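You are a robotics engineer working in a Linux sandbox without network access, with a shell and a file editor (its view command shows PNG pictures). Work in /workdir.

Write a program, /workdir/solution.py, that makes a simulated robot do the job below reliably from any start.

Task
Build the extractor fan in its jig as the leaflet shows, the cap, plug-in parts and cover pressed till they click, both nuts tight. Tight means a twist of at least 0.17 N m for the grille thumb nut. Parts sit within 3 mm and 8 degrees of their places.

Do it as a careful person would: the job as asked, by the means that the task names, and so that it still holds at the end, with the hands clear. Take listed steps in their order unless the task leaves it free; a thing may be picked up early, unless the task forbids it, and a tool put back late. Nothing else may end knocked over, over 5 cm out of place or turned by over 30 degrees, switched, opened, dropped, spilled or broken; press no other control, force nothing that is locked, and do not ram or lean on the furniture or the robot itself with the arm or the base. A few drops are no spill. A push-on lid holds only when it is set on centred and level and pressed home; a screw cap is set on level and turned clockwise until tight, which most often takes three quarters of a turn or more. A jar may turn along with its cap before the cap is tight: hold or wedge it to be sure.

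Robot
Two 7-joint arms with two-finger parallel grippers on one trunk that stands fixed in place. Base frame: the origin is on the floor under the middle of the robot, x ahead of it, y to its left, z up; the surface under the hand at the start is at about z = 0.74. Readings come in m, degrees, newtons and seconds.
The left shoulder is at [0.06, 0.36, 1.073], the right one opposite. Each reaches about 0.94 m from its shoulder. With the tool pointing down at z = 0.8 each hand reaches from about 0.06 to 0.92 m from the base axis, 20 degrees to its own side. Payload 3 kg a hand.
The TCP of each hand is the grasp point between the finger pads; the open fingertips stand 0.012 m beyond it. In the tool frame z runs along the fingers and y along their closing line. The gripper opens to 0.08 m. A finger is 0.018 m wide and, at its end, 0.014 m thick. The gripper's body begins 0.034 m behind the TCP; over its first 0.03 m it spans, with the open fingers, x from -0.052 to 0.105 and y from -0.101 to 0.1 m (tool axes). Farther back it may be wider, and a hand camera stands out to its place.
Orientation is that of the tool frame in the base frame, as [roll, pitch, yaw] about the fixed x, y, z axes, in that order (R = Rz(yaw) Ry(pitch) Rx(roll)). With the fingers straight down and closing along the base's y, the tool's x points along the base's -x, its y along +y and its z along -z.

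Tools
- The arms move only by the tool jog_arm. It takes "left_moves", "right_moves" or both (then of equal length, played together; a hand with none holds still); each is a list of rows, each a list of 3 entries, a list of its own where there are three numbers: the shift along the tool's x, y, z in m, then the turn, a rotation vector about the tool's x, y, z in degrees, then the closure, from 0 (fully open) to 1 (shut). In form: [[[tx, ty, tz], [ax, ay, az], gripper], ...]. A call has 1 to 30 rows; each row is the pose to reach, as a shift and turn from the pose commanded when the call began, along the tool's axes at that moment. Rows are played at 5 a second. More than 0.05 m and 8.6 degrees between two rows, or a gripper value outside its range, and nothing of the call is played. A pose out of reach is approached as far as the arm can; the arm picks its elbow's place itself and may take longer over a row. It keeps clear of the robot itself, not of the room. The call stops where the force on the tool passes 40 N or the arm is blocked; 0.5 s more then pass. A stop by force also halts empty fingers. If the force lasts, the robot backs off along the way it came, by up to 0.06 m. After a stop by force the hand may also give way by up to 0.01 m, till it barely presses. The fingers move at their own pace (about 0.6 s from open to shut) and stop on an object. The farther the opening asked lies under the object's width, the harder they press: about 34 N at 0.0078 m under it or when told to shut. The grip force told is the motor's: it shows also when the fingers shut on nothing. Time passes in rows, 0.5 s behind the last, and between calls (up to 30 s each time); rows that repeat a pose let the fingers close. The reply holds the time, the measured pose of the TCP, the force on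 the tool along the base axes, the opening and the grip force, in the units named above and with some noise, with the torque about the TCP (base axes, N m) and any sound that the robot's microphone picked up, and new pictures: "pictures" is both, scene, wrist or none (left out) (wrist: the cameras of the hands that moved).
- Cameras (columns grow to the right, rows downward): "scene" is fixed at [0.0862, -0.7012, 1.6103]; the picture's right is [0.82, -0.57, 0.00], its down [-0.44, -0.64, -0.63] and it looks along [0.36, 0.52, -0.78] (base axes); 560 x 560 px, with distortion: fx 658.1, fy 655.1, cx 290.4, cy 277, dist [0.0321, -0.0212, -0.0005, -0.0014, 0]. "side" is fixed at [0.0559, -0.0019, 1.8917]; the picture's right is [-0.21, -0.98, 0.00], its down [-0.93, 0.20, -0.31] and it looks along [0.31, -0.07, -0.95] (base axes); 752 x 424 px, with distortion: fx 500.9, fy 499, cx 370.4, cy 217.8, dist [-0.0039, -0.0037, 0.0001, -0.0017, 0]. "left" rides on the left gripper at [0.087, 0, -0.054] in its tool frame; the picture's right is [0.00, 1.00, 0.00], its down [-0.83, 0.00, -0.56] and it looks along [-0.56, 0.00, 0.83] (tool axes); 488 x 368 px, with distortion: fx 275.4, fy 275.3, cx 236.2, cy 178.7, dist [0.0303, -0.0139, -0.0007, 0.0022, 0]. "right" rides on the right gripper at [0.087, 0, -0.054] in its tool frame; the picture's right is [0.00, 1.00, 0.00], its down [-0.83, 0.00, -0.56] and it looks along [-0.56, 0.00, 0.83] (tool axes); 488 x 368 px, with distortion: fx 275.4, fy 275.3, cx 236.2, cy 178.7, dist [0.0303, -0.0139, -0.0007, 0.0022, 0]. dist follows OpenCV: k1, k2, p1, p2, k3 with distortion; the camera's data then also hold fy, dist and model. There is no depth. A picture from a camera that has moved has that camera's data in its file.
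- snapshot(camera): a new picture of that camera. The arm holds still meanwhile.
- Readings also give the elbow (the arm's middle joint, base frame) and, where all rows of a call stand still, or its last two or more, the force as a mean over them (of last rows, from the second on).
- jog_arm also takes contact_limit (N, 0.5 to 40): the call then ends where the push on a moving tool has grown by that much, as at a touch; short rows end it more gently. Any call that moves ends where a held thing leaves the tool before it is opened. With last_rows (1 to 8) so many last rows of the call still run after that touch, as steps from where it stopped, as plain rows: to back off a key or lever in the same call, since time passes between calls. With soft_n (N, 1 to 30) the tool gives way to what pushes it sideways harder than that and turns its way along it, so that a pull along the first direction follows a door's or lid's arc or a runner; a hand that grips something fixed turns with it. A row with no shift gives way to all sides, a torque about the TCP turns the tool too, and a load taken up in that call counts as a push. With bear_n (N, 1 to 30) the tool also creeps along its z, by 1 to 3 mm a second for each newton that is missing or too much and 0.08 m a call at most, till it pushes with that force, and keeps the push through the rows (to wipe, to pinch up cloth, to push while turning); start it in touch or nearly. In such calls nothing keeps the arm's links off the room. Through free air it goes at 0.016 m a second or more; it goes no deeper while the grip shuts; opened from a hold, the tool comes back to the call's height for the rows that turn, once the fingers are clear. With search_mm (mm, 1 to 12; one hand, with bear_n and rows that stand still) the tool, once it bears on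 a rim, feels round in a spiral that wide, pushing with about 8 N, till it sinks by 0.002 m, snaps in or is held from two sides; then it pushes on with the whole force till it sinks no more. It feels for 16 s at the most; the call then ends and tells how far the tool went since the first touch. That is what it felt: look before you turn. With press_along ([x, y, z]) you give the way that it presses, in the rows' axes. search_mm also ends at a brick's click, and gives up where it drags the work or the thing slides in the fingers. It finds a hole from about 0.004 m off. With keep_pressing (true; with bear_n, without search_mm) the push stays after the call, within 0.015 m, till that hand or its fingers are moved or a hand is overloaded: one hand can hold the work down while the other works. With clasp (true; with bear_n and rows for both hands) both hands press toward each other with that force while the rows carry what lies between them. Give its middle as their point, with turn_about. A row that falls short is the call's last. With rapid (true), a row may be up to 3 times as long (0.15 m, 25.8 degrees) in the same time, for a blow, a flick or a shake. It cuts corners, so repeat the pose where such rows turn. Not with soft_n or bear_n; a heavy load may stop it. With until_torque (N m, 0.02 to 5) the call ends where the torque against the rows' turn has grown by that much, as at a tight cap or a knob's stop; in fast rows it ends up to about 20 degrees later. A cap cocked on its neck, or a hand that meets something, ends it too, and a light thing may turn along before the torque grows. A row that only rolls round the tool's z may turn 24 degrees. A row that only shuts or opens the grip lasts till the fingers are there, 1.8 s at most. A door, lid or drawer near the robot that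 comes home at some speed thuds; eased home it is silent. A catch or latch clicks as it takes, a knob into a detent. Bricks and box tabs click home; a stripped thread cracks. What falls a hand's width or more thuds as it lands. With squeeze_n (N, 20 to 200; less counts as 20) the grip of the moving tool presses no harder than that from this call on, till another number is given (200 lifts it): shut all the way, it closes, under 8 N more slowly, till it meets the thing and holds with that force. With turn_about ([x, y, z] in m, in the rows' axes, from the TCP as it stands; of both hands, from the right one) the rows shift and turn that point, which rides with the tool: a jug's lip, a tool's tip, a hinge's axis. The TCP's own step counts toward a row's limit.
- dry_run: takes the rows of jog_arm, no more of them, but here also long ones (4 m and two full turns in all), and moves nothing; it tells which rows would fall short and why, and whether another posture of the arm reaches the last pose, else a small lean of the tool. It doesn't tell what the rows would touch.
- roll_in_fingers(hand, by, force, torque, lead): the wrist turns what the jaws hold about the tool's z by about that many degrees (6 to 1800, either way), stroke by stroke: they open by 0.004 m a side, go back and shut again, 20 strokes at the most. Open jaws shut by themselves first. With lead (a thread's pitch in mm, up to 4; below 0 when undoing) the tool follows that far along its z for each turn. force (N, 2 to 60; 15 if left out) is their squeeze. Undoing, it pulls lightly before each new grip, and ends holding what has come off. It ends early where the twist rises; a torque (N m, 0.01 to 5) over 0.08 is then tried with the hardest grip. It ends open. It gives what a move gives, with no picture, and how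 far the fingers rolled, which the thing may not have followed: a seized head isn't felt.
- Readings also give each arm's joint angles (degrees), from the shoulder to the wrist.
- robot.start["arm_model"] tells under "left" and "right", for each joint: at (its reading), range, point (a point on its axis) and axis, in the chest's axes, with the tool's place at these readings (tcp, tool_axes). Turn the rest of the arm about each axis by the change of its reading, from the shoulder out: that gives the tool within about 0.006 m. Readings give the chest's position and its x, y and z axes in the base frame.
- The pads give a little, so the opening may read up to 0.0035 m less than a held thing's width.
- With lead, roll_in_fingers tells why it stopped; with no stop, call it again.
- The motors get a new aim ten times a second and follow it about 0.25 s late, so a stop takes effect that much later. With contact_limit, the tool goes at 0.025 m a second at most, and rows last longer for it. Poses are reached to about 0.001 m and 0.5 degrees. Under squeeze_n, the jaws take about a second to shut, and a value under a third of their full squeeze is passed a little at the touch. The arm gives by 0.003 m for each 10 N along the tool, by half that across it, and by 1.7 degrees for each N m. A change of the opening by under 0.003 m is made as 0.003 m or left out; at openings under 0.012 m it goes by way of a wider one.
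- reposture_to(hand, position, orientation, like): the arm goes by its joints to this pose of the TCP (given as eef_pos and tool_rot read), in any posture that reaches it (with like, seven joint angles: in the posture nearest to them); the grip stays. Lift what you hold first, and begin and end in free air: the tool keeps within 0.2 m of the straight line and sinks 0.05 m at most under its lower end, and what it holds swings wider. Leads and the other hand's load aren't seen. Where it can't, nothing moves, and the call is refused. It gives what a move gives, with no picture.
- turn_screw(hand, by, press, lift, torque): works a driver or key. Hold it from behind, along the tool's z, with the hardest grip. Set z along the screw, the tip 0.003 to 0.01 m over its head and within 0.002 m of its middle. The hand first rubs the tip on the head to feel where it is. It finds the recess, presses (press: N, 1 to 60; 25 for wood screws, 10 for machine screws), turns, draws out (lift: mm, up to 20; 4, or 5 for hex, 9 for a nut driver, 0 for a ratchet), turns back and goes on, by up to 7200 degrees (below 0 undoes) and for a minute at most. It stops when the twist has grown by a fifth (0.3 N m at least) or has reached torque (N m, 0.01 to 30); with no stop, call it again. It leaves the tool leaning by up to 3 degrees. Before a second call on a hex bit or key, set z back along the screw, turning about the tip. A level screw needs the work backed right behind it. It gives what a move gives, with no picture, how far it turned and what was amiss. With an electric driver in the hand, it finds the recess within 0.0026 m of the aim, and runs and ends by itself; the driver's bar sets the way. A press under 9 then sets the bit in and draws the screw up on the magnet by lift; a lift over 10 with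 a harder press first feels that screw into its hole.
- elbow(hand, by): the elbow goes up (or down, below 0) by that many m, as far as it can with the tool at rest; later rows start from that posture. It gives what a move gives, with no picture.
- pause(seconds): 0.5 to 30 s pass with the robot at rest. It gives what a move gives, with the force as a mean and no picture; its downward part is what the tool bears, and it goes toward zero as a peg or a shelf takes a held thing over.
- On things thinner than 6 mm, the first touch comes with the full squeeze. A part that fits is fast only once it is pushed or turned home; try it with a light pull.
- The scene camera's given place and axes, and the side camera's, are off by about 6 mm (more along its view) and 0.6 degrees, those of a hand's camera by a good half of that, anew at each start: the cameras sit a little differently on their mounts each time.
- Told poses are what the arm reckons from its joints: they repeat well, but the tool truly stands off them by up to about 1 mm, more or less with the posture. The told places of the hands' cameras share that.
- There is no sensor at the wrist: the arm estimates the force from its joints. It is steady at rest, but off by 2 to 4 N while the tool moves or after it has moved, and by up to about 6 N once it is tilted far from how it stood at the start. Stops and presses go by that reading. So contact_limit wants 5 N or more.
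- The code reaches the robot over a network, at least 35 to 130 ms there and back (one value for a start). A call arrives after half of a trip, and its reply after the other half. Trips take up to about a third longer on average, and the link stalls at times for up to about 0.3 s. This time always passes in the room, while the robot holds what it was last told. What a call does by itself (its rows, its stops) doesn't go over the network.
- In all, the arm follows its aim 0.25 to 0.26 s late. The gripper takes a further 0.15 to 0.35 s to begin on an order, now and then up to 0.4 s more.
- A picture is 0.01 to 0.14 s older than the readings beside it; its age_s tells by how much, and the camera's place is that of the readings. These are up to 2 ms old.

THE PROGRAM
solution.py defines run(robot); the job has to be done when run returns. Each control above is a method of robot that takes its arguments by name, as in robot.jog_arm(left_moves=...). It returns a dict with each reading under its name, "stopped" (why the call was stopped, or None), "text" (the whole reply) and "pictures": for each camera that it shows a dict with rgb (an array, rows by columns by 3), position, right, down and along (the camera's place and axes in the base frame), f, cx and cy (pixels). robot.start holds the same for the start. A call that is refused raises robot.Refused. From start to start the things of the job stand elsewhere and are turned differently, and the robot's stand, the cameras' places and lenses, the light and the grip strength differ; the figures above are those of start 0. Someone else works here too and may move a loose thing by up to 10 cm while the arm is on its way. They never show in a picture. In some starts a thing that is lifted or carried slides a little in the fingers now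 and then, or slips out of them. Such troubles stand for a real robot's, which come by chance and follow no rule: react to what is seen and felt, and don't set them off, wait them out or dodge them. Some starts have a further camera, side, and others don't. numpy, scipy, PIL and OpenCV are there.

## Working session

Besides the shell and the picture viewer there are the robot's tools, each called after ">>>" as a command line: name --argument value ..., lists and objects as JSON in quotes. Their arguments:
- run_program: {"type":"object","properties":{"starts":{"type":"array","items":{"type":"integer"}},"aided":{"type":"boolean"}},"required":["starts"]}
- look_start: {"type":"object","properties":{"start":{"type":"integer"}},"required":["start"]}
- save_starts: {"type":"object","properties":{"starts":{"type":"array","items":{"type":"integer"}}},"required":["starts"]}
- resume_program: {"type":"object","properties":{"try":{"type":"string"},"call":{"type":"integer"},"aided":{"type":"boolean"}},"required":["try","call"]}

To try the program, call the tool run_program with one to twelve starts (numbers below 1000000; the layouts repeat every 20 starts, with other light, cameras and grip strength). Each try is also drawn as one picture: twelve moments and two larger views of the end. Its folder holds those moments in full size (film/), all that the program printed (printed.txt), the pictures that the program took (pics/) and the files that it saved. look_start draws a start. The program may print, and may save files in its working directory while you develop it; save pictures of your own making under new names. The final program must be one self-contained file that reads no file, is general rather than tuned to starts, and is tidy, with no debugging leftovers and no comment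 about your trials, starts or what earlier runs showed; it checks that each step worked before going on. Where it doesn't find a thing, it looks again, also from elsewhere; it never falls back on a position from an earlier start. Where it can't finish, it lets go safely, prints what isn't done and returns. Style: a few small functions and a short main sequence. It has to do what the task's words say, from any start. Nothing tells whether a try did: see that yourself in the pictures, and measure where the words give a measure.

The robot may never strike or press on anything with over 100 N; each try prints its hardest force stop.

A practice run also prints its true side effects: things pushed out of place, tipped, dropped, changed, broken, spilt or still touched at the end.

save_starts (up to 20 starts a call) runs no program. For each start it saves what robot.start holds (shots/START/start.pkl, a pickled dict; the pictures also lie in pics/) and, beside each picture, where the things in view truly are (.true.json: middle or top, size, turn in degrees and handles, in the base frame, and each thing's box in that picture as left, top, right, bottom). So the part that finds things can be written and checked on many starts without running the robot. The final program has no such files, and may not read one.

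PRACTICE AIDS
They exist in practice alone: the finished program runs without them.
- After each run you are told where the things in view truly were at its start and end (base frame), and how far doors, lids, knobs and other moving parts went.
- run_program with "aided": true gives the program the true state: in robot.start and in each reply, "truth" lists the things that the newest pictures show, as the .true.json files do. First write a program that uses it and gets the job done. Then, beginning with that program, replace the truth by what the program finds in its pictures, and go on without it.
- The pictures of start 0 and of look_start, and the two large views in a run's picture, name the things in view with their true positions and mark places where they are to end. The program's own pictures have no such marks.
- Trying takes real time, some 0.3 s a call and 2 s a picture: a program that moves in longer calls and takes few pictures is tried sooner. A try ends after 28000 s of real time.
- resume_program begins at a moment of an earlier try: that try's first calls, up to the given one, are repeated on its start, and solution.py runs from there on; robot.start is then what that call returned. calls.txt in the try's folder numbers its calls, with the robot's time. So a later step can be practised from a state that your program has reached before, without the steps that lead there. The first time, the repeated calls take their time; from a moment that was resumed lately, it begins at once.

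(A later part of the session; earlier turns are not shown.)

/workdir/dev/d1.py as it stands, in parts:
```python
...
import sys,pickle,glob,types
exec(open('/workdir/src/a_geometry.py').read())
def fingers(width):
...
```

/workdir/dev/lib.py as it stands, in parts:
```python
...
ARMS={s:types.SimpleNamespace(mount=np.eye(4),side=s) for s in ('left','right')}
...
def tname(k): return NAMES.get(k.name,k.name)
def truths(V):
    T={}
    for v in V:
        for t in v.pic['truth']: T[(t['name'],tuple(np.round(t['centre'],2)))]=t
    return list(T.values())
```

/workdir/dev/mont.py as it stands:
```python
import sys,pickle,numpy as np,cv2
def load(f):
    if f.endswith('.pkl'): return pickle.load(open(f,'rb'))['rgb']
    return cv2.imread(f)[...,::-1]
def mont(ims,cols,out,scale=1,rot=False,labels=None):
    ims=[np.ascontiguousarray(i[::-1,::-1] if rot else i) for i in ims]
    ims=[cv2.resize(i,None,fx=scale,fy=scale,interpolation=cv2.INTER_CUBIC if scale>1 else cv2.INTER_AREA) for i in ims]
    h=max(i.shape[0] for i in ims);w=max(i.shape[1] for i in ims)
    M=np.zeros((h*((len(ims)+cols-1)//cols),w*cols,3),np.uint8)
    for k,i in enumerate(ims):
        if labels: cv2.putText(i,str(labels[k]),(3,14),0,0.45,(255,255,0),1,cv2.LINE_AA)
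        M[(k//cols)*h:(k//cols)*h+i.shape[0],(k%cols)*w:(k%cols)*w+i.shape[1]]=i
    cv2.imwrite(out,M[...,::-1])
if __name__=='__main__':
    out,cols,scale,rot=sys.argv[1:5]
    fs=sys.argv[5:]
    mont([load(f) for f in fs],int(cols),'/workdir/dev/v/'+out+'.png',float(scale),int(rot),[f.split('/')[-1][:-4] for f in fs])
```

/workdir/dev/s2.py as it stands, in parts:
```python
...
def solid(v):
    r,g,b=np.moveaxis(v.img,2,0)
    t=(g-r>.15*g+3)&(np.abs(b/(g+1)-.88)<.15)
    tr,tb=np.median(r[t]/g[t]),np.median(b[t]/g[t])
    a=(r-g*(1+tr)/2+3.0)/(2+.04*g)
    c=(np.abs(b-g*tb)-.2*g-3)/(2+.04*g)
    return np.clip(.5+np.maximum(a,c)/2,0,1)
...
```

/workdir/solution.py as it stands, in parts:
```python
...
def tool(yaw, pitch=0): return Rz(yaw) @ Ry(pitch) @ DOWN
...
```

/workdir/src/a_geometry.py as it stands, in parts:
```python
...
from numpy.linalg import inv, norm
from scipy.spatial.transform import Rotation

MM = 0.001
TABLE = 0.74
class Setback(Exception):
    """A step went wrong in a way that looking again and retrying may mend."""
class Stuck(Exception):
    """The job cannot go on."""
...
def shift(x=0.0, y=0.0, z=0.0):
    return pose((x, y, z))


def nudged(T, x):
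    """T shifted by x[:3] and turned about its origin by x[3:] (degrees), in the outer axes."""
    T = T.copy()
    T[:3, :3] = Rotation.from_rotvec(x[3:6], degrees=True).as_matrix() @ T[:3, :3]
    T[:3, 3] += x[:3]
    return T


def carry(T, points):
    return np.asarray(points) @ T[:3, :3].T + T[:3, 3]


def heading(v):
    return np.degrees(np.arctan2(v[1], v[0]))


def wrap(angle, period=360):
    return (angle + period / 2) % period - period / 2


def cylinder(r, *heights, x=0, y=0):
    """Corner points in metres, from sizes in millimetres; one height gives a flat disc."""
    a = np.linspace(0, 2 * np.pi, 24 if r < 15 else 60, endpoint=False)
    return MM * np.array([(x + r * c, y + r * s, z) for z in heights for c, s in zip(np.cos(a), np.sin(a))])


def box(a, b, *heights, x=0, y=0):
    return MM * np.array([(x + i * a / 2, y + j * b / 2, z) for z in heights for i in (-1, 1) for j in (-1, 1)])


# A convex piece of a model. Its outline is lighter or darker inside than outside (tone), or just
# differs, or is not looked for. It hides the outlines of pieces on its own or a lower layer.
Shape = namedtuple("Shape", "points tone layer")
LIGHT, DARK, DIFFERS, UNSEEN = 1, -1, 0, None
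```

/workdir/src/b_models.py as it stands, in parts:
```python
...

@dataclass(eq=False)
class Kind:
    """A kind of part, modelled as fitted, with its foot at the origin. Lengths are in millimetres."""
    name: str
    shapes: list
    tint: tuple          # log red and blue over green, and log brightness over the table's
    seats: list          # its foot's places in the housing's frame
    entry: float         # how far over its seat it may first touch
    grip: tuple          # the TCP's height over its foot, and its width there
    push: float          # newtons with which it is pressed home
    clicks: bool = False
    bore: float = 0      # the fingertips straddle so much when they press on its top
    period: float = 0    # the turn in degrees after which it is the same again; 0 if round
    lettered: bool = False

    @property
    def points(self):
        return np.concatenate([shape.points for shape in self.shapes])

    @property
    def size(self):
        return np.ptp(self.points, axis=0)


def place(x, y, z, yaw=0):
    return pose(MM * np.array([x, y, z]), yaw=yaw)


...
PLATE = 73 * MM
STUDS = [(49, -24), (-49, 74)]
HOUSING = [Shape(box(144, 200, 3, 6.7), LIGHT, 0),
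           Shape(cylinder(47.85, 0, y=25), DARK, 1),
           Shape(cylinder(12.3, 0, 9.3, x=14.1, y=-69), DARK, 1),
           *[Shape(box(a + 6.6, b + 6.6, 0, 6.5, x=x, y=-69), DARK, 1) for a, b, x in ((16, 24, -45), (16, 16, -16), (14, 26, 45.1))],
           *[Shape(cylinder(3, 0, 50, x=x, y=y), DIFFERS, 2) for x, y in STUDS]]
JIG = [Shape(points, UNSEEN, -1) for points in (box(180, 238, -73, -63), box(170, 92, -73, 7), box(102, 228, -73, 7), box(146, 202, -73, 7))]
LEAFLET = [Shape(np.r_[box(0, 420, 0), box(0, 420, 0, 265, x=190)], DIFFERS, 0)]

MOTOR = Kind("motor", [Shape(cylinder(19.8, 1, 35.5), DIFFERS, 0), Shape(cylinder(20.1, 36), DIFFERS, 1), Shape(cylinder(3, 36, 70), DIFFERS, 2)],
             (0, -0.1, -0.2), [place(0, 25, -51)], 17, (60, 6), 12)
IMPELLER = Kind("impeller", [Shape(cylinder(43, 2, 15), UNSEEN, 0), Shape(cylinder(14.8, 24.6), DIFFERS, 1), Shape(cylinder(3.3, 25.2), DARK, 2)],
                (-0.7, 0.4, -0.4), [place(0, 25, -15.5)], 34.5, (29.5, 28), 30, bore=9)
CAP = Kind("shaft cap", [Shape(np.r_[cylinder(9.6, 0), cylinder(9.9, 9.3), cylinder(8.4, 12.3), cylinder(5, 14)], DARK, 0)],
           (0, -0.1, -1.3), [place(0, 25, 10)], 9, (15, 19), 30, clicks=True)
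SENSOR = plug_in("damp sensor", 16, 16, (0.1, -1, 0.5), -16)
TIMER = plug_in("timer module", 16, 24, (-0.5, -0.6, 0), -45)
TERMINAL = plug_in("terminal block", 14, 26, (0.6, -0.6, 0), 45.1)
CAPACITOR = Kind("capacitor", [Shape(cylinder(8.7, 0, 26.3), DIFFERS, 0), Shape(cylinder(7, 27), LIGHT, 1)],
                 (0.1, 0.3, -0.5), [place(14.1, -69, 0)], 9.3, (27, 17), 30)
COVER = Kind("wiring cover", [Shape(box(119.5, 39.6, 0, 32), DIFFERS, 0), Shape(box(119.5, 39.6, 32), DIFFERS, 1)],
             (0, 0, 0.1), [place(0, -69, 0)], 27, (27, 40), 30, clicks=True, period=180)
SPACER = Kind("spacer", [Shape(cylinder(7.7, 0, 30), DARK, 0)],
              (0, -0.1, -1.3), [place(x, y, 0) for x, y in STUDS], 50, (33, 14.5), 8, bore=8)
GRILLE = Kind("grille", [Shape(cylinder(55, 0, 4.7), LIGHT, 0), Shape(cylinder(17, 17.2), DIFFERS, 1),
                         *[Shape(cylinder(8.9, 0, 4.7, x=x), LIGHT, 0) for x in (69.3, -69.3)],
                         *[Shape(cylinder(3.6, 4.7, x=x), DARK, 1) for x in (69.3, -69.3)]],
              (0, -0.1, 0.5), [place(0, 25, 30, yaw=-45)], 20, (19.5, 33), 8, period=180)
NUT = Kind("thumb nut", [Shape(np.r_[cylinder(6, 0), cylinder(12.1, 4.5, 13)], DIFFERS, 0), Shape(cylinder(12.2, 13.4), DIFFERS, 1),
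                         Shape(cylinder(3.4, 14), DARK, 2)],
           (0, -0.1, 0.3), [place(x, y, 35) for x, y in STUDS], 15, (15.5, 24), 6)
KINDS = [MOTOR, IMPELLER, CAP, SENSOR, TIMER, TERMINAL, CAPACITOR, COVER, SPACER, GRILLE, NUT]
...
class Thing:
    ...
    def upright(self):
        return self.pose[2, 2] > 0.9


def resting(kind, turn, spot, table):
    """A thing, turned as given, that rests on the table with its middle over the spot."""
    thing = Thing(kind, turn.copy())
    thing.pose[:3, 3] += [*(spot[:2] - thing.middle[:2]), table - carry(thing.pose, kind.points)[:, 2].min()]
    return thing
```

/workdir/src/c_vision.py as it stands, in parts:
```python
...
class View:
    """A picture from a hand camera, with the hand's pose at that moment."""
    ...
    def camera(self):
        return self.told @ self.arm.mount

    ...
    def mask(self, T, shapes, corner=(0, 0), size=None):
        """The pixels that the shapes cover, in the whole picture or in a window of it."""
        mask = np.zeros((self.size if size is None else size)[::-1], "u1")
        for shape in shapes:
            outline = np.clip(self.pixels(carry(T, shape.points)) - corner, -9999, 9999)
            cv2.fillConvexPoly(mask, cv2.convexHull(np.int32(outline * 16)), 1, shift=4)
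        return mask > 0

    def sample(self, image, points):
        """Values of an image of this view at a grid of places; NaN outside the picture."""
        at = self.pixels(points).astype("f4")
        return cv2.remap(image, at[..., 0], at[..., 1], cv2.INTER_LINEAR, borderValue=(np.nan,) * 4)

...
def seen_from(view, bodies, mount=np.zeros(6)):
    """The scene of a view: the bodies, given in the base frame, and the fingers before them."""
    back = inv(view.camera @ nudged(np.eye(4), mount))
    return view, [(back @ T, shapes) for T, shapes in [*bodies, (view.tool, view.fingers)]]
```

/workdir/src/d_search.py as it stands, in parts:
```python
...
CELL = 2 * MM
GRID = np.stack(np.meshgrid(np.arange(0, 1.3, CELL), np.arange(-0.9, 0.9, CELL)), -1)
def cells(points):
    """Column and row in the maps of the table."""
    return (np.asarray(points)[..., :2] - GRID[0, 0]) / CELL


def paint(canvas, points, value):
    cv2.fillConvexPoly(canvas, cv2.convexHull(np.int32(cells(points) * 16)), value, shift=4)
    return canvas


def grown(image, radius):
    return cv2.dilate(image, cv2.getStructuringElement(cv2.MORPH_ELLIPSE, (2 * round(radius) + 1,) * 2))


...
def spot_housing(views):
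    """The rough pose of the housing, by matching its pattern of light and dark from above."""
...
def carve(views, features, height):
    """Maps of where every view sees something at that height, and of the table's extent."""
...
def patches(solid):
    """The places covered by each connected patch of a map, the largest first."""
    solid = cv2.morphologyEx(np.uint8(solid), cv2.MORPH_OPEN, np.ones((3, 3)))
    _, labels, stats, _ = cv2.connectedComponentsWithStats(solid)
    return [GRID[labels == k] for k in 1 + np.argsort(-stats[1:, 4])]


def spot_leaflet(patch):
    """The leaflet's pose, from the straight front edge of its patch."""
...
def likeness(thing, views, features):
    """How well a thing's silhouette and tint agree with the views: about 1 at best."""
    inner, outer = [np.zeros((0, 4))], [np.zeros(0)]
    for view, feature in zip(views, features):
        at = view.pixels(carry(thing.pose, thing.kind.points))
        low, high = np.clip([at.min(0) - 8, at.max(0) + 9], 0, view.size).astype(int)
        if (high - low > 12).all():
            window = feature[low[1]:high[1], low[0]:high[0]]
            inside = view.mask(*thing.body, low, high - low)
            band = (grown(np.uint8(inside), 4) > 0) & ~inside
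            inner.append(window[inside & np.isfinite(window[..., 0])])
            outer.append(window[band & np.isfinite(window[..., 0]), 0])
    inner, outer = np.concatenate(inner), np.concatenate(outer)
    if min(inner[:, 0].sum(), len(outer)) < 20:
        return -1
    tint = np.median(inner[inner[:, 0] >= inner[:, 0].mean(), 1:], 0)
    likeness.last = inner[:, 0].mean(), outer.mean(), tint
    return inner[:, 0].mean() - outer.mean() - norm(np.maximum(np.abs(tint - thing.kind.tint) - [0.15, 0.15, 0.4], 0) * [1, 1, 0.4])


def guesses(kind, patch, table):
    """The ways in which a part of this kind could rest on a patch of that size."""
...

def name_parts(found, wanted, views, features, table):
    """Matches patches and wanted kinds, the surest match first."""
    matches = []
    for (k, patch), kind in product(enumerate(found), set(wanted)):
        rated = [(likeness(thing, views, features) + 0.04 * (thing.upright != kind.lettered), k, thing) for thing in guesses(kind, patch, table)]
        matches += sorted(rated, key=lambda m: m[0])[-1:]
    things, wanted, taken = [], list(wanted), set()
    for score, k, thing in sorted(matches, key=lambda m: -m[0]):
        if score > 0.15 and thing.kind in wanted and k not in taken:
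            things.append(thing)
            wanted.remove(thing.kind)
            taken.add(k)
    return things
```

```bash
cd /workdir && python - <<'E'
s=open('src/a_geometry.py').read()
s=s.replace('''from scipy.spatial.transform import Rotation
''','''from scipy.optimize import linear_sum_assignment, minimize
from scipy.spatial.transform import Rotation
''')
s=s.replace('''def nudged(T, x):''','''def tool(position=(0, 0, 0), yaw=0.0, pitch=0.0):
    """A hand that points down, with its camera looking toward yaw. Pitch raises the camera."""
    return pose(position, 0, pitch + 180, yaw)


def nudged(T, x):''')
s=s.replace('''def wrap(angle''','''def rotation_vector(T):
    return Rotation.from_matrix(T[:3, :3]).as_rotvec(degrees=True)


def wrap(angle''')
s=s.replace('''# A convex piece''','''def lattice(x0, x1, y0, y1, *heights):
    """Points that fill rectangles at those heights, 8 mm apart at most."""
    xs, ys = (np.linspace(a, b, int(abs(b - a) / 8) + 2) for a, b in ((x0, x1), (y0, y1)))
    return MM * np.array(list(product(xs, ys, heights)))


# A convex piece''')
open('src/a_geometry.py','w').write(s)

s=open('src/b_models.py').read()
s=s.replace('''    lettered: bool = False
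''','''    spins: tuple = (0, 180)  # yaws of the hand over the seat that leave the fingers room
    lettered: bool = False
''')
for a,b in (('(0, -0.1, -0.2), [place(0, 25, -51)]','(0.03, -0.12, -0.25), [place(0, 25, -51)]'),('(-0.7, 0.4, -0.4)','(-0.6, 0.48, -0.5)'),('(0, -0.1, -1.3), [place(0, 25, 10)]','(-0.04, -0.18, -1.7), [place(0, 25, 10)]'),
            ('(0.1, -1, 0.5)','(0.14, -1.15, 0.6)'),('(-0.5, -0.6, 0)','(-0.7, -0.76, 0)'),('(0.6, -0.6, 0)','(0.72, -0.76, 0.1)'),('(0.1, 0.3, -0.5)','(0.08, 0.14, -0.45)'),('(0, 0, 0.1)','(0, -0.07, 0.2)'),
            ('(0, -0.1, -1.3), [place(x, y, 0) for x, y in STUDS], 50, (33, 14.5), 8, bore=8)','(-0.08, -0.15, -1.9), [place(x, y, 0) for x, y in STUDS], 50, (33, 14.5), 8, bore=8, spins=(90, -90))'),
            ('(0, -0.1, 0.5), [place(0, 25, 30, yaw=-45)], 20, (19.5, 33), 8, period=180)','(0.07, -0.11, 0.55), [place(0, 25, 30, yaw=-45)], 20, (19.5, 33), 8, period=180, spins=(0, 180, 30, -30, 150, 210))'),
            ('(0, -0.1, 0.3), [place(x, y, 35) for x, y in STUDS], 15, (15.5, 24), 6)','(0.04, -0.15, 0.35), [place(x, y, 35) for x, y in STUDS], 15, (15.5, 24), 6, bore=9, spins=(90, -90))')):
    assert a in s,a
    s=s.replace(a,b)
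s=s.replace('''JIG = [''','''STUD_TIPS = [Shape(cylinder(3, 38, 50, x=x, y=y), DIFFERS, 0) for x, y in STUDS]
JIG = [''')
s=s.replace('''LEAFLET = [Shape(np.r_[box(0, 420, 0), box(0, 420, 0, 265, x=190)], DIFFERS, 0)]''','''LEAFLET = [Shape(box(16, 420, 0, 22 * (k + 1), x=16 * k + 8), UNSEEN, 0) for k in range(12)]''')
s=s.replace('''@dataclass(eq=False)
class Thing:
    kind: Kind
    pose: np.ndarray
''','''LENS = MM * np.array([87, 0, -54])
GRIPPER = np.concatenate([lattice(-20, 20, -101, 101, -35), lattice(-26, 26, -101, 101, -55), lattice(-32, 32, -101, 101, -80, -115),
                          lattice(-53, -30, -16, 16, -49, -67, -85), lattice(75, 101, -13, 13, -51), lattice(25, 114, -13, 13, -74, -95),
                          cylinder(50, -115), cylinder(65, -160, -200, -240, -280), cylinder(30, -115, -160, y=62)])


def hand_points(width):
    """The bulk of the hand at that opening, in the tool's frame."""
    half = width / MM / 2
    finger = np.r_[lattice(-9, 9, half, half + 14, 12, -8), lattice(-11, 11, half + 8, half + 26, -25)]
    return np.r_[GRIPPER, finger, finger * [1, -1, 1]]


@dataclass(eq=False)
class Thing:
    kind: Kind
    pose: np.ndarray
    doubts: tuple = ()  # turns about its x after which it looks the same but for its lettering
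''')
open('src/b_models.py','w').write(s)

s=open('src/d_search.py').read()
i=s.index('def name_parts')
s=s[:i]+'''def settled(thing, views, features):
    """The thing shifted and turned to where it is most like the views, and that likeness."""
    def trial(x):
        return Thing(thing.kind, shift(*thing.middle + [x[0], x[1], 0]) @ pose(yaw=x[2]) @ shift(*-thing.middle) @ thing.pose)

    steps = np.r_[np.diag([4 * MM, 4 * MM, 8]), np.zeros((1, 3))]
    best = minimize(lambda x: -likeness(trial(x), views, features), np.zeros(3), method="Nelder-Mead",
                    options={"initial_simplex": steps, "maxfev": 50})
    return trial(best.x), -best.fun


def name_parts(found, wanted, views, features, table):
    """Matches the patches to the wanted kinds. Returns the parts and the patches left over."""
    things, scores = {}, np.zeros((len(found), len(wanted)))
    for (k, patch), kind in product(enumerate(found), set(wanted)):
        rated = [(likeness(thing, views, features) - 0.1 * (thing.upright == kind.lettered), thing) for thing in guesses(kind, patch, table)]
        score, thing = max(rated, key=lambda r: r[0], default=(0, None))
        if score > 0.15:
            things[k, kind], score = settled(thing, views, features)
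            scores[k, [w is kind for w in wanted]] = max(score - 0.3, 0)
    pairs = {k: wanted[n] for k, n in zip(*linear_sum_assignment(-scores ** 2)) if scores[k, n]}
    return [things[pair] for pair in pairs.items()], [patch for k, patch in enumerate(found) if k not in pairs]


def lettering(view, thing):
    """The contrast of the writing on a thing's top face: about zero where there is none."""
    a, b, height = thing.kind.size
    x, y = np.meshgrid(np.linspace(-0.3, 0.3, 24) * a, np.linspace(-0.33, 0.33, 24) * b)
    face = np.log(view.sample(view.image, carry(thing.pose, np.dstack([x, y, 0 * x + height]))).mean(2) + 10)
    return (face - face.mean(0) - face.mean(1, keepdims=True) + face.mean()).std()
'''
s=s.replace('''    likeness.last = inner[:, 0].mean(), outer.mean(), tint
''','')
open('src/d_search.py','w').write(s)
E
cat > src/e_arm.py <<'E'


# ---------------------------------------------------------------- the arms

class Arm:
    def __init__(self, robot, side):
        self.robot, self.side, self.reply = robot, side, robot.start
        self.sign = 1 if side == "left" else -1
        self.shoulder = np.add(robot.start["chest position"], robot.start["arm_model"][side]["point"][1])
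        self.home = tool((0.35, 0.55 * self.sign, TABLE + 0.38))
        self.mount = np.eye(4)  # corrects the told pose of its camera
        self.opening = self.width
        self.held = None  # a Thing, posed in the tool's frame
        self.clicked = False

    @property
    def pose(self):
        return pose(self.reply[f"{self.side}_eef_pos"], *self.reply[f"{self.side}_tool_rot"])

    @property
    def width(self):
        return self.reply[f"{self.side}_width"]

    @property
    def points(self):
        load = [carry(self.held.pose, self.held.kind.points)] if self.held else []
        return np.concatenate([hand_points(max(self.width, self.opening)), *load])

    def wrist(self, T):
        """The yaw at the middle of the wrist's range there, and the pose's yaw from that middle."""
        middle = heading(T[:3, 3] - self.shoulder) - 45 * self.sign
        return middle, wrap(heading(T[:, 1]) - 90 - middle)

    def ease(self, T):
        """1 if the pose is well within the arm's reach and the wrist's range, under 0 if outside."""
        span = carry(inv(T), self.shoulder) + [0, 0, 0.207]
        reach = np.hypot(span[2], norm(span[:2]) - 0.088)
        return min(1, (0.712 - reach) / 0.07, (reach - 0.13) / 0.15, (155 - abs(self.wrist(T)[1])) / 35)

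    def line(self, A, B, step=0.045, turn=8):
        """Poses from A to B that turn the way which the wrist's range allows."""
        spin = sum(self.wrist(B)) - sum(self.wrist(A))
        spin = wrap(spin) if abs(wrap(spin)) < 15 and norm(A[:3, 3] - B[:3, 3]) < 0.02 else spin
        lean = rotation_vector(pose(yaw=-spin) @ B @ inv(A))
        way = B[:3, 3] - A[:3, 3]
        count = int(max(norm(way) / step, (abs(spin) + norm(lean)) / turn)) + 1
        return [nudged(nudged(A, np.r_[t * way, t * lean]), np.r_[np.zeros(5), t * spin]) for t in np.arange(1, count + 1) / count]

    def rows(self, poses):
        closure = float(np.clip(1 - self.opening / 0.08, 0, 1))
        steps = [inv(self.pose) @ T for T in poses]
        return {f"{self.side}_moves": [[T[:3, 3].round(6).tolist(), rotation_vector(T).round(4).tolist(), closure] for T in steps]}

    def reaches(self, goal):
        """Asks the robot whether the hand gets to a point over the goal and down to it."""
        over = shift(z=0.08) @ goal
        reply = self.robot.dry_run(**self.rows([*self.line(self.pose, over, 0.2, 40), goal]))
        return "every row is in reach" in reply["text"]

    def take_in(self, reply):
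        """Keeps a reply's readings. True if its call ran to the end."""
        self.reply = reply
        self.clicked |= any(line.startswith("heard") and "snap" in line for line in reply["text"].splitlines())
        if self.held and self.width < 0.6 * self.held.kind.grip[1] * MM * (1 if self.held.kind.size[0] > 0.03 else 0.5):
            name, self.held = self.held.kind.name, None
            raise Setback(f"the {name} slipped out of the fingers")
        return not reply["stopped"]

    def play(self, poses, **options):
        return all(self.take_in(self.robot.jog_arm(**self.rows(poses[k:k + 20]), **options)) for k in range(0, len(poses), 20))

    def go(self, goal, step=0.045, exact=False):
        """Moves in a straight line through free air."""
        for _ in range(3 if exact else 1):
            if not self.play(self.line(self.pose, goal, step) + [goal] * exact):
                raise Setback(f"the {self.side} hand was stopped: {self.reply['stopped']}")
            miss = inv(goal) @ self.pose
            if norm(miss[:3, 3]) < 0.2 * MM and norm(rotation_vector(miss)) < 0.2:
                break
        if norm(miss[:3, 3]) > 0.02 or norm(rotation_vector(miss)) > 6:
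            raise Setback(f"the {self.side} hand fell short")

    def feel(self, goal, step=0.004):
        """Moves slowly toward the goal. True if it touched something on the way."""
        return not self.play(self.line(self.pose, goal, step), contact_limit=6)

    def stay(self, rows, **options):
        return self.play([self.pose] * rows, **options)

    def set_fingers(self, opening):
        self.opening = opening
        self.stay(3)

    def view(self):
        reply = self.robot.snapshot(camera=self.side)
        self.take_in(reply)
        return View(reply["pictures"][self.side], self)
E
cat > src/f_room.py <<'E'


# ---------------------------------------------------------------- what is known of the room

MARGINS = MM * np.array([3, 6, 10, 16])

# An arm, the hand's pose at the table, its opening there and, if it is to fit a part, its pose over the seat.
Plan = namedtuple("Plan", "arm at opening then", defaults=[None])


class Room:
    def __init__(self, robot):
        self.arms = [Arm(robot, "right"), Arm(robot, "left")]
        self.housing = self.leaflet = self.extent = None
        self.loose, self.clutter = [], []
        self.fitted = []  # Things, posed in the housing's frame

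    @property
    def table(self):
        return self.housing[2, 3] - PLATE

    def fan(self, T):
        """The bodies of the fan as far as it is built, with its housing at T."""
        return [(T, HOUSING), *[(T @ thing.pose, thing.kind.shapes) for thing in self.fitted], (T, STUD_TIPS)]

    def fixtures(self):
        return [(self.housing, JIG), *self.fan(self.housing), (self.leaflet, LEAFLET)]

    def features(self, view):
        """The view's features where neither jig nor leaflet fill it."""
        features = view.features()
        for body in self.fixtures():
            features[view.mask(*body)] = np.nan
        return features

    def relief(self, without=None):
        """The height of what stands at each place of the table's map; zero where it is bare."""
        if self.leaflet is None:
            return np.full(GRID.shape[:2], TABLE + 0.27, "f4")
        bodies = self.fixtures() + [thing.body for thing in self.loose if thing is not without]
        solids = [carry(T, shape.points) for T, shapes in bodies for shape in shapes] + self.clutter
        relief = np.zeros(GRID.shape[:2], "f4")
        for points in sorted(solids, key=lambda p: p[:, 2].max()):
            paint(relief, points, points[:, 2].max())
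        return relief

    def choose(self, plans, without=None):
        """The plan that leaves the hand most room and the arm most ease, if any will do."""
        relief = self.relief(without)
        floors = np.array([np.maximum(grown(relief, margin / CELL) + margin, self.table + 0.5 * MM) for margin in MARGINS])
        rated, hands = [], {}
        for plan in plans:
            ease = min(plan.arm.ease(T) for T in (plan.at, plan.then) if T is not None)
            if ease > 0:
                if plan.opening not in hands:
                    hands[plan.opening] = hand_points(plan.opening)
                room = np.mean(overlap(floors, carry(plan.at, hands[plan.opening])) < 0)
                if room > 0:
                    rated.append((min(ease, room) + 0.1 * (ease + room) - 0.1 * norm(plan.at[:2, 2]) - 1e-4 * len(rated), plan))
        rated.sort(key=lambda r: -r[0])
        return next((plan for _, plan in rated[:25] if all(plan.arm.reaches(T) for T in (plan.at, plan.then) if T is not None)), None)

    def free_spots(self, arm, count=30):
        """Places on the table with much room round them, within the arm's reach and not far from its hand."""
        relief = self.relief()
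        room = CELL * np.minimum.reduce([cv2.distanceTransform(np.uint8(free), cv2.DIST_L2, 5) + lead / CELL for free, lead in (
            (relief == 0, 0.03), (relief < self.table + 0.05, 0), (self.extent, 0.04))])[::12, ::12].ravel()
        spots = GRID[::12, ::12].reshape(-1, 2)
        far = norm(spots - arm.shoulder[:2], axis=1)
        worth = np.minimum(room, 0.15) - 0.1 * norm(spots - arm.pose[:2, 3], axis=1) - (far < 0.33) - (far > 0.66)
        return spots[np.argsort(-worth)[:count]]

    def route(self, arm, goal, without=None):
        """Takes the hand up, over all that lies between, and down to the goal."""
        floor = np.maximum(grown(self.relief(without), MARGINS[-1] / CELL), TABLE) + 0.02
        start, points = arm.pose, arm.points
        height = max(T[2, 3] + overlap(floor, carry(T, points)) for T in [start, *arm.line(start, goal, 0.01, 5)])
        for T in (start, goal):
            corner = shift(z=max(height - T[2, 3], 0)) @ T
            if not np.allclose(corner, start):
                arm.go(corner)
        if height > goal[2, 3]:
            arm.go(goal)

    def park(self, arm):
        if norm(arm.pose[:3, 3] - arm.home[:3, 3]) > 0.03:
            self.route(arm, arm.home)

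    def travel(self, arm, goal, without=None):
        self.park(self.arms[arm is self.arms[0]])
        self.route(arm, goal, without)


def overlap(floor, points):
    """How far the points must rise to clear a map of heights, or each of several."""
    column, row = np.clip(cells(points).round().astype(int), 0, np.array(GRID.shape[1::-1]) - 1).T
    return (floor[..., row, column] - points[:, 2]).max(-1)
E
cat > src/g_looking.py <<'E'


# ---------------------------------------------------------------- looking

def look_over(room, arm):
    """Views of the arm's half of the table, from all round."""
    views = []
    for x, y, yaw in ((0.36, 0.10, 0), (0.36, 0.38, 0), (0.56, 0.46, 90), (0.78, 0.38, 179), (0.78, 0.10, 179)):
        room.travel(arm, tool((x, arm.sign * y, TABLE + 0.41), -arm.sign * yaw, 18) @ shift(*-LENS))
        views.append(arm.view())
    return views


def look_round_housing(room, arm):
    """Near views of the housing, from the sides where the hand has room."""
    views = []
    for distance, yaw, pitch in ((0.22, 170, 30), (0.2, 135, 0), (0.2, 90, -15), (0.2, 45, 0), (0.2, 0, 0), (0.2, -50, 0)):
        T = tool(room.housing[:3, 3], -arm.sign * yaw, pitch) @ shift(*-LENS - distance * np.array([-0.56, 0, 0.83]))
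        if room.choose([Plan(arm, T, 0.08)]):
            room.travel(arm, T)
            views.append(arm.view())
    return views


def calibrate(room, arm, views):
    """Fits the housing's pose and the mount of the arm's camera to several views at once."""
    x, hits = fit_outlines(lambda x: [seen_from(view, [(nudged(room.housing, x), HOUSING)], x[6:]) for view in views],
                           [0.004, 0.004, 0.0007, 0, 0, 2, 0.003, 0.003, 0.007, 0.3, 0.3, 0.3], (14, 10, 7, 5, 3, 2, 2))
    if hits[0] < 0.6:
        raise Setback("the housing was not made out")
    room.housing, arm.mount = nudged(room.housing, x), arm.mount @ nudged(np.eye(4), x[6:])


def footprints(room, views):
    """Maps the table's extent and the leaflet. Returns the other patches that stand on the table."""
    solid, room.extent = carve(views, [view.features() for view in views], room.table + 9 * MM)
    covered = np.zeros(solid.shape, "u1")
    for shape in JIG:
        paint(covered, carry(room.housing, shape.points), 1)
    room.leaflet = spot_leaflet(patches(solid & (grown(covered, 3) == 0))[0])
    for shape in LEAFLET:
        paint(covered, carry(room.leaflet, shape.points), 1)
    return patches(solid & (grown(covered, 3) == 0))


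def take_stock(room, views):
    """Names what lies on the table; whatever else stands there is kept clear of."""
    wanted = [kind for kind in KINDS for _ in kind.seats][len(room.fitted):]
    found = footprints(room, views)
    room.loose, others = name_parts(found, wanted, views, [room.features(view) for view in views], room.table)
    room.clutter = [np.c_[patch, np.full(len(patch), room.table + 0.03)] for patch in others if len(patch) > 40]


def survey(room):
    take_stock(room, [view for arm in room.arms for view in look_over(room, arm)])


def first_survey(room):
    views = [view for arm in room.arms for view in look_over(room, arm)]
    room.housing = spot_housing(views)
    for arm in room.arms:
        calibrate(room, arm, [view for view in views if view.arm is arm])
    footprints(room, views)
    for arm in room.arms[::-1]:
        calibrate(room, arm, look_round_housing(room, arm))
    take_stock(room, views)


def sight(room, arm, thing):
    """Measures a thing on the table from near by. Returns the view."""
    view = arm.view()
    near, score = settled(thing, [view], [room.features(view)])
    turns = thing.kind.period or not thing.upright
    start = near.pose if turns else shift(*near.middle - thing.middle) @ thing.pose
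    x, hits = fit_outlines(lambda x: [seen_from(view, [(nudged(start, x), thing.kind.shapes)])], [0.002, 0.002, 0, 0, 0, 4 * bool(turns)])
    if score < 0.4 or hits[0] < 0.4:
        raise Setback(f"the {thing.kind.name} is not where it was")
    thing.pose = nudged(start, x)
    return view


def measure_in_hand(room, arm):
    """Measures the housing, and the part in the fingers over it, in one picture."""
    view, held = arm.view(), arm.held

    def scenes(x):
        part = view.tool @ nudged(np.eye(4), x[6:]) @ held.pose
        return [seen_from(view, [*room.fan(nudged(room.housing, x)), (part, held.kind.shapes)])]

    x, hits = fit_outlines(scenes, [0.001, 0.001, 0.0003, 0, 0, 0.5, 0.0005, 0.0003, 0.003, 0.3, 2, 3 * bool(held.kind.period)], (12, 8, 5, 3, 2, 2))
    room.housing, held.pose = nudged(room.housing, x), nudged(np.eye(4), x[6:]) @ held.pose
    return hits[-2]
E
cat > src/h_handling.py <<'E'


# ---------------------------------------------------------------- handling parts on the table

SLACK = 10 * MM  # by so much the fingers open wider than the part that they go round


def fitting_plans(room, thing, seat):
    """Grasps from straight above with which an upright thing can go to its seat."""
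    height, width = MM * np.array(thing.kind.grip)
    return [Plan(arm, thing.pose @ tool((0, 0, height), turn), width + SLACK, room.housing @ seat @ tool((0, 0, height), spin))
            for spin, arm, turn in product(thing.kind.spins, room.arms, range(0, 360, 15))
            if not thing.kind.period or (spin - turn) % thing.kind.period == 0]


def span(thing, T):
    """The thing's width between fingers at T."""
    return thing.kind.grip[1] * MM if thing.upright else np.ptp(carry(inv(T) @ thing.pose, thing.kind.points)[:, 1])


def tipping_plans(room, thing):
    """Grasps that lean toward the top end of a lying thing, so that the hand can swing it upright."""
    top = thing.pose[:3, 2]
    ends = [top] if abs(top[2]) < 0.5 else [sign * thing.pose[:3, axis] for sign in (1, -1) for axis in (0, 1)]
    plans = []
    for end in ends:
        foot = thing.middle - end * np.ptp(carry(thing.pose, thing.kind.points) @ end) / 2
        T = tool([*(foot + 21 * MM * end)[:2], max(room.table + 16.5 * MM, foot[2] + 5 * MM)], heading(-end), -30)
        plans += [Plan(arm, T, span(thing, T) + SLACK) for arm in room.arms]
    return plans


def shifting_plans(room, thing):
    """Any grasps with which the thing can be carried elsewhere as it lies."""
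    kind = thing.kind
    height = thing.pose[2, 3] + (kind.grip[0] - 7) * MM if thing.upright else thing.middle[2]
    step = (kind.period or 15) if thing.upright else 90 if kind.period else 180
    yaw = heading(thing.pose[:, 0 if abs(thing.pose[2, 2]) > 0.5 else 2])
    poses = [tool([*thing.middle[:2], max(height, room.table + 10.5 * MM)], yaw + turn, pitch) @ shift(z=-7 * MM)
             for pitch in (0, -15, 15, -30, 30) for turn in range(0, 360, step)]
    return [Plan(arm, T, span(thing, T) + SLACK) for T in poses for arm in room.arms]


def approach(room, plan, thing):
    """Hovers over the planned grasp and measures the thing. Returns the grasp as it now lies, and the view."""
    grip = inv(thing.pose) @ plan.at
    plan.arm.opening = plan.opening
    room.travel(plan.arm, shift(z=0.045) @ plan.at)
    view = sight(room, plan.arm, thing)
    return thing.pose @ grip, view


def take(room, arm, thing, grasp):
    """Goes down to the grasp from over it and shuts the fingers on the thing."""
    width = span(thing, grasp)
    arm.go(shift(z=0.025) @ grasp, exact=True)
    if arm.feel(grasp, 0.005):
        raise Setback(f"the hand met something on its way to the {thing.kind.name}")
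    arm.go(grasp, exact=True)
    arm.set_fingers(0)
    if abs(arm.width - width) > 4 * MM:
        arm.set_fingers(width + SLACK)
        raise Setback(f"the fingers missed the {thing.kind.name}")
    arm.held = Thing(thing.kind, inv(arm.pose) @ thing.pose)
    arm.held.pose[1, 3] -= arm.held.middle[1]
    room.loose.remove(thing)


def let_go(arm, slack=SLACK):
    arm.held = None
    arm.set_fingers(arm.width + slack)


def set_down(room, arm, pitch):
    """Puts the held thing on a free spot, with the hand pitched so. Returns it as it then rests."""
    held, plans = arm.held, []
    for spot, yaw in product(room.free_spots(arm), range(0, 360, 30)):
        turn = tool(yaw=yaw, pitch=pitch) @ held.pose
        plans.append(Plan(arm, resting(held.kind, turn, spot, room.table).pose @ inv(held.pose), arm.width + SLACK))
    plan = room.choose(plans)
    if not plan:
        raise Stuck(f"there is no room to put the {held.kind.name} down")
    room.travel(arm, shift(z=0.015) @ plan.at)
    arm.feel(shift(z=-5 * MM) @ plan.at, 0.002)
    T = arm.pose @ held.pose
    up = max((sign * T[:3, axis] for sign in (1, -1) for axis in range(3)), key=lambda v: v[2])
    level = nudged(T, np.r_[0, 0, 0, np.cross(up, [0, 0, 1]) * np.degrees(1)])
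    thing = resting(held.kind, level, Thing(held.kind, level).middle, room.table)
    let_go(arm)
    arm.go(shift(z=0.03) @ arm.pose @ shift(z=-0.015), 0.015)
    room.loose.append(thing)
    return thing


def rolled(thing, angle):
    """The pose of the thing turned about its middle, round its own x."""
    middle = shift(z=thing.kind.size[2] / 2)
    return thing.pose @ middle @ pose(roll=angle) @ inv(middle)


def fetch(room, thing, seat):
    """Gets the thing upright into a hand. Returns that arm and the thing's pose once fitted, in the housing's frame."""
    kind = thing.kind
    every_way = list(range(0, 360, 90 if kind.size[1] > 0.02 else 180)) if kind.lettered else [0]
    ways = every_way  # turns about its x that may bring its lettered end to its top
    for _ in range(12):
        for way in sorted(ways, key=lambda way: rolled(thing, way)[2, 2] < -0.5):
            trial = Thing(kind, rolled(thing, way))
            plan = room.choose(fitting_plans(room, trial, seat) if trial.upright else tipping_plans(room, trial), thing)
            if plan:
                break
        else:
            plan = room.choose(shifting_plans(room, thing), thing)
            if not plan:
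                raise Setback(f"no hand gets at the {kind.name}")
            take(room, plan.arm, thing, approach(room, plan, thing)[0])
            thing = set_down(room, plan.arm, np.degrees(np.arcsin(plan.at[2, 0])))
            continue
        thing.pose, ways = trial.pose, [(other - way) % 360 for other in ways]
        grasp, view = approach(room, plan, thing)
        if kind.lettered and thing.pose[2, 2] > -0.5 and not lettering(view, thing) > 0.03:
            ways = [other for other in ways if other]
            if not ways:
                break
            continue
        take(room, plan.arm, thing, grasp)
        if thing.upright:
            return plan.arm, inv(room.housing) @ plan.then @ inv(grasp) @ thing.pose
        thing, ways = set_down(room, plan.arm, 52), every_way
    raise Setback(f"the {kind.name} could not be stood upright")
E
cat > src/i_fitting.py <<'E'


# ---------------------------------------------------------------- fitting parts

def bear(arm, force, **options):
    """Pushes down with that force until the hand sinks no more."""
    for _ in range(5):
        before = arm.pose[2, 3]
        arm.stay(8, bear_n=force, **options)
        if before - arm.pose[2, 3] < 0.5 * MM or arm.clicked:
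            break


def shove(arm):
    """Pushes down slowly, up to the arm's own force stop."""
    arm.play(arm.line(arm.pose, shift(z=-0.02) @ arm.pose, 0.002))


def set_in(room, arm, fitted):
    """Lowers the held part into its seat, pushes it home and lets go."""
    kind = arm.held.kind

    def goal(height):
        return shift(z=height * MM) @ room.housing @ fitted @ inv(arm.held.pose)

    def gap():
        return (arm.pose @ arm.held.pose - room.housing @ fitted)[2, 3] / MM

    def is_in():
        return arm.clicked or gap() < (1.5 if kind.clicks else kind.entry - 5)

    room.travel(arm, goal(kind.entry + 14))
    for attempt in range(3):
        arm.go(goal(kind.entry + 12), exact=True)
        measure_in_hand(room, arm)
        arm.go(goal(kind.entry + 5), exact=True)
        arm.clicked = False
        arm.feel(goal(-4), 0.003)
        bear(arm, kind.push)
        if not is_in() and attempt:
            arm.stay(3, bear_n=max(kind.push, 10), search_mm=4)
        if not is_in() and kind.clicks:
            shove(arm)
        if is_in():
            return
    raise Setback(f"the {kind.name} would not go in")


def press_home(room, arm, thing):
    """Presses on a part's top with the fingertips, and gauges its height with them."""
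    kind = thing.kind
    top = (room.housing @ thing.pose)[2, 3] + kind.size[2]
    touch = tool([*(room.housing @ thing.pose)[:2, 3], top + 12 * MM], heading(arm.pose[:, 1]) - 90)
    arm.go(shift(z=0.012) @ touch, 0.015)
    arm.set_fingers(kind.bore * MM)
    arm.feel(shift(z=-4 * MM) @ touch, 0.003)
    bear(arm, kind.push)
    if kind.push > 20 and (arm.pose - touch)[2, 3] > (1 if arm.clicked or not kind.clicks else -1) * 1.5 * MM:
        shove(arm)
    gap = (arm.pose - touch)[2, 3]
    arm.go(shift(z=0.015) @ touch, 0.015)
    if gap > 2 * MM:
        raise Stuck(f"the {kind.name} stands {gap / MM:.0f} mm proud")


def tighten(arm):
    """Screws the nut down. Where the fingers slip on it first, the torque asked for is eased."""
    arm.held = None
    for torque in (0.25, 0.25, 0.25, 0.22, 0.2, 0.185):
        arm.take_in(arm.robot.roll_in_fingers(hand=arm.side, by=1800, force=15, torque=torque, lead=1.0))
        arm.opening = arm.width
        if "torque asked for" in str(arm.reply["stopped"]):
            return
    raise Stuck("a thumb nut did not come tight")


def fit_part(room, kind, seat):
    near = [thing for thing in room.loose if thing.kind is kind]
    if not near:
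        raise Setback(f"the {kind.name} was not found")
    arm, fitted = fetch(room, min(near, key=lambda thing: norm(thing.middle - (room.housing @ seat)[:3, 3])), seat)
    set_in(room, arm, fitted)
    if kind is NUT:
        tighten(arm)
    else:
        let_go(arm, 5 * MM if kind.lettered else 8 * MM)
    thing = Thing(kind, fitted)
    press_home(room, arm, thing)
    room.fitted.append(thing)


def free_hands(room):
    """Puts down whatever a hand still holds."""
    for arm in room.arms:
        if arm.held:
            set_down(room, arm, np.degrees(np.arcsin(arm.pose[2, 0])))


def persist(room, step, *arguments):
    """Does a step. After a setback it frees the hands, looks the table over and tries again."""
    for attempt in range(6):
        try:
            if attempt and step is not first_survey:
                free_hands(room)
                survey(room)
            return step(room, *arguments)
        except Setback as setback:
            print(f"Trying again: {setback}.")
            last = setback
    raise Stuck(last)


def run(robot):
    room = Room(robot)
    steps = [(kind, seat) for kind in KINDS for seat in kind.seats]
    try:
        persist(room, first_survey)
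        for kind, seat in steps:
            persist(room, fit_part, kind, seat)
    except Stuck as reason:
        print(f"Stopped: {reason}. Not fitted: {', '.join(kind.name for kind, _ in steps[len(room.fitted):])}.")
    for arm in room.arms:
        room.park(arm)
E
cat > dev/wrap.py <<'E'


# ======== development wrapper (logging only) ========
import sys as _sys, pickle as _pickle, time as _time, traceback as _tb
_LOG = open('log.txt', 'w')
np.set_printoptions(precision=2, suppress=True, linewidth=250)
_S = {'n': 0, 'truth': None, 'clock': 0}
_NAMES = {'motor': 'fan motor', 'impeller': 'fan impeller', 'spacer': 'grille spacer', 'grille': 'fan grille', 'thumb nut': 'grille thumb nut'}
def log(*a): print('%6.1f' % _S['clock'], *a, file=_LOG); _LOG.flush()
def _extra(r):
    skip = ('left_', 'right_', 'chest', 'clock', 'truth', 'pictures', 'left joints', 'right joints', 'stops so far')
    return ' | '.join(l for l in r['text'].split('\n') if not l.startswith(skip))[:260]
def _who():
    f, names = _sys._getframe(2), []
    while f:
        n = f.f_code.co_name
        if not n.startswith(('_', '<')) and n not in ('play', 'run', 'persist', 'fit_part', 'travel'): names.append(n)
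        f = f.f_back
    return '<'.join(names[:3])
_take_in = Arm.take_in
def _ti(self, reply):
    _S['clock'] = reply['clock']; s = self.side
    if 'truth' in reply and reply.get('pictures'): _S['truth'] = reply['truth']
    log('   .', s[0], '%-28s' % _who(), np.round(np.array(reply[s + '_eef_pos']) * 1000, 1), reply[s + '_tool_rot'], 'w%.1f' % (reply[s + '_width'] * 1000), 'F', reply[s + '_ft_force'], _extra(reply))
    return _take_in(self, reply)
Arm.take_in = _ti
_view = Arm.view
def _v(self):
    v = _view(self); _S['n'] += 1; room = _S['room']
    d = dict(self.reply['pictures'][self.side], tcp=v.tool[:3, 3], R=v.tool[:3, :3], width=self.width, side=self.side, truth=self.reply.get('truth'), mount=self.mount,
             housing=room.housing, leaflet=room.leaflet, held=self.held and (self.held.kind.name, self.held.pose.copy()),
             loose=[(t.kind.name, t.pose.copy()) for t in room.loose], fitted=[(t.kind.name, t.pose) for t in room.fitted], subject=_S.get('subject'))
    _pickle.dump(d, open('v%03d_%s.pkl' % (_S['n'], _sys._getframe(1).f_code.co_name), 'wb'))
    return v
Arm.view = _v
_reaches = Arm.reaches
def _r(self, goal):
    ok = _reaches(self, goal)
    if not ok: log('DRY no', self.side, goal[:3, 3] * 1000, 'twist %.0f pitch %.0f ease %.2f' % (self.wrist(goal)[1], np.degrees(np.arcsin(goal[2, 0])), self.ease(goal)))
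    return ok
Arm.reaches = _r
def _err(thing, T=None):
    c = [t for t in _S['truth'] or [] if t['name'] == _NAMES.get(thing.kind.name, thing.kind.name)]
    if not c: return ''
    m = Thing(thing.kind, thing.pose if T is None else T @ thing.pose).middle
    t = min(c, key=lambda t: norm(m - t['centre']))
    return 'err %s yaw %s tilt %s' % (np.round((m - t['centre']) * 1000, 1), t['yaw'], t['tilt'])
_fo = fit_outlines
def fit_outlines(scenes, spread, *a):
    x, hits = _fo(scenes, spread, *a); _S['fit'] = (x * np.tile([1e3, 1e3, 1e3, 1, 1, 1], len(x) // 6), np.round(hits, 2)); return x, hits
_settled = settled
def settled(*a):
    r = _settled(*a); _S['like'] = r[1]; return r
_sight = sight
def sight(room, arm, thing):
    before = thing.middle; _S['subject'] = (thing.kind.name, thing.pose.copy())
    try: return _sight(room, arm, thing)
    finally: log('SIGHT v%03d' % _S['n'], thing.kind.name, 'like %.2f' % _S['like'], 'hit', _S['fit'][1][0], 'fit', _S['fit'][0][[0, 1, 5]], 'moved', (thing.middle - before)[:2] * 1000, _err(thing))
_mih = measure_in_hand
def measure_in_hand(room, arm):
    r = _mih(room, arm); x, h = _S['fit']
    log('HAND v%03d' % _S['n'], arm.held.kind.name, 'housing', x[[0, 1, 2, 5]], 'held', x[6:], 'hits', h[[0, -2]], _err(arm.held, arm.pose)); return r
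_let = lettering
def lettering(view, thing):
    r = _let(view, thing); log('LETTER v%03d' % _S['n'], thing.kind.name, 'up %.0f' % thing.pose[2, 2], '%.3f' % r); return r
_cal = calibrate
def calibrate(room, arm, views):
    try: _cal(room, arm, views)
    finally: log('CAL', arm.side, len(views), _S['fit'], room.housing[:3, 3] * 1000)
_ts = take_stock
def take_stock(room, views):
    _ts(room, views); log('STOCK', len(room.loose), 'clutter', [np.round(c.mean(0)[:2], 2).tolist() for c in room.clutter], [(t.kind.name, *np.round(t.middle[:2], 3).tolist(), int(t.upright)) for t in room.loose])
_choose = Room.choose
def _c(self, plans, without=None):
    p = _choose(self, plans, without)
    log('PLAN', _sys._getframe(1).f_code.co_name, len(plans), p and '%s %s twist %.0f pitch %.0f ease %.2f' % (p.arm.side, p.at[:3, 3] * 1000, p.arm.wrist(p.at)[1], np.degrees(np.arcsin(p.at[2, 0])), p.arm.ease(p.at)), '' if not p or p.then is None else 'then ease %.2f twist %.0f' % (p.arm.ease(p.then), p.arm.wrist(p.then)[1]))
    return p
Room.choose = _c
_fp = fit_part
def fit_part(room, kind, seat):
    log('PART', kind.name)
    try: _fp(room, kind, seat)
    except (Setback, Stuck) as e: log('SETBACK', type(e).__name__, e); raise
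_ph = press_home
def press_home(room, arm, thing, *a):
    try: return _ph(room, arm, thing, *a)
    finally: log('HOME', thing.kind.name, 'clicked', arm.clicked)
_init = Room.__init__
def _i(self, robot): _init(self, robot); _S['room'] = self
Room.__init__ = _i
_run = run
def run(robot):
    try: _run(robot)
    except Exception: log('CRASH', _tb.format_exc()); raise
    log('END', len(_S['room'].fitted))
E
cat > build.sh <<'E'
#!/bin/sh
cd /workdir
if [ "$1" = dev ]; then cat src/[a-y]_*.py dev/wrap.py $2 > solution.py; else cat src/[a-y]_*.py > solution.py; fi
python -c "import ast;ast.parse(open('solution.py').read())" && wc -l solution.py
E
chmod +x build.sh; ./build.sh dev
cd dev && cat > d6.py <<'E'
from lib import *
import multiprocessing as mp
cv2.setNumThreads(1)
def one(d):
    t0=time.time()
    for a in ARMS.values(): a.mount=np.eye(4)
    V=[load(f) for f in sorted(glob.glob(d+'/S_*.pkl'))]; T=truths(V)
    room=Room.__new__(Room); room.fitted=[]; room.housing=spot_housing(V)
    for a in ARMS.values(): calibrate(room,a,[v for v in V if v.arm is a])
    for a in ARMS.values(): calibrate(room,a,[load(f) for f in sorted(glob.glob(d+f'/C_{a.side}*.pkl'))])
    t1=time.time(); take_stock(room,V); out=[]
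    for th in room.loose:
        c=min([t for t in T if t['name']==tname(th.kind)],key=lambda t:norm(th.middle[:2]-t['centre'][:2])); err=norm(th.middle[:2]-c['centre'][:2])*1e3
        ey=abs(wrap(heading(th.pose[:,1])-c['yaw'],90)) if th.kind.period and th.kind is not GRILLE else abs(wrap(heading(th.pose[:,0])-c['yaw']+45,90)) if th.kind is GRILLE else 0
        if err>3 or th.upright==th.kind.lettered or ey>6: out.append('%s err %.0f yaw %.0f up %d'%(th.kind.name,err,ey,th.upright))
    lt=[t for t in T if 'leaflet' in t['name']]
    return '%s %.0f+%.0fs n%d clutter %s leaflet %s %s'%(d[8:],t1-t0,time.time()-t1,len(room.loose),[len(c) for c in room.clutter],np.round((carry(room.leaflet,[.0965,0,0])[:2]-lt[0]['centre'][:2])*1e3),out)
if __name__=='__main__':
    with mp.Pool(6) as p:
        for r in p.imap(one,sorted(glob.glob('../runs/01[67]_start*'))): print(r)
E
nproc; OMP_NUM_THREADS=1 python d6.py
```

```text
1132 solution.py
2
016_start0 5+24s n13 clutter [1280, 41] leaflet [-0.  0.] []
016_start21 4+23s n13 clutter [] leaflet [-1. -0.] ['wiring cover err 8 yaw 10 up 1']
016_start22 4+24s n13 clutter [323] leaflet [-0. -2.] []
016_start23 4+22s n13 clutter [764] leaflet [ 1. -1.] []
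016_start24 4+21s n13 clutter [] leaflet [-2.  1.] ['timer module err 1 yaw 6 up 0', 'shaft cap err 3 yaw 0 up 1']
016_start25 5+24s n13 clutter [193, 45] leaflet [-0.  1.] ['timer module err 2 yaw 16 up 0']
016_start26 4+23s n13 clutter [] leaflet [-2.  1.] ['timer module err 3 yaw 7 up 0']
016_start27 4+24s n13 clutter [2805] leaflet [-0.  1.] ['motor err 5 yaw 0 up 1', 'timer module err 1 yaw 8 up 0']
016_start28 4+23s n13 clutter [1255, 269] leaflet [-1. -1.] []
016_start29 4+22s n13 clutter [] leaflet [-2. -1.] []
017_start10 4+23s n13 clutter [652] leaflet [-1.  0.] []
017_start11 4+23s n13 clutter [1700] leaflet [1. 1.] []
017_start12 5+23s n13 clutter [931] leaflet [-1. -1.] []
017_start13 4+23s n13 clutter [1515, 860] leaflet [1. 1.] []
017_start14 5+22s n13 clutter [104] leaflet [-1. -1.] ['thumb nut err 4 yaw 0 up 1']
017_start15 5+23s n13 clutter [111] leaflet [-1. -0.] []
017_start16 5+21s n13 clutter [] leaflet [-1.  3.] ['timer module err 3 yaw 6 up 0']
017_start17 4+22s n13 clutter [462] leaflet [-1. -1.] []
017_start18 2+8s n13 clutter [1026, 225, 123] leaflet [0. 3.] []
017_start19 2+7s n13 clutter [] leaflet [-4. -1.] []
```

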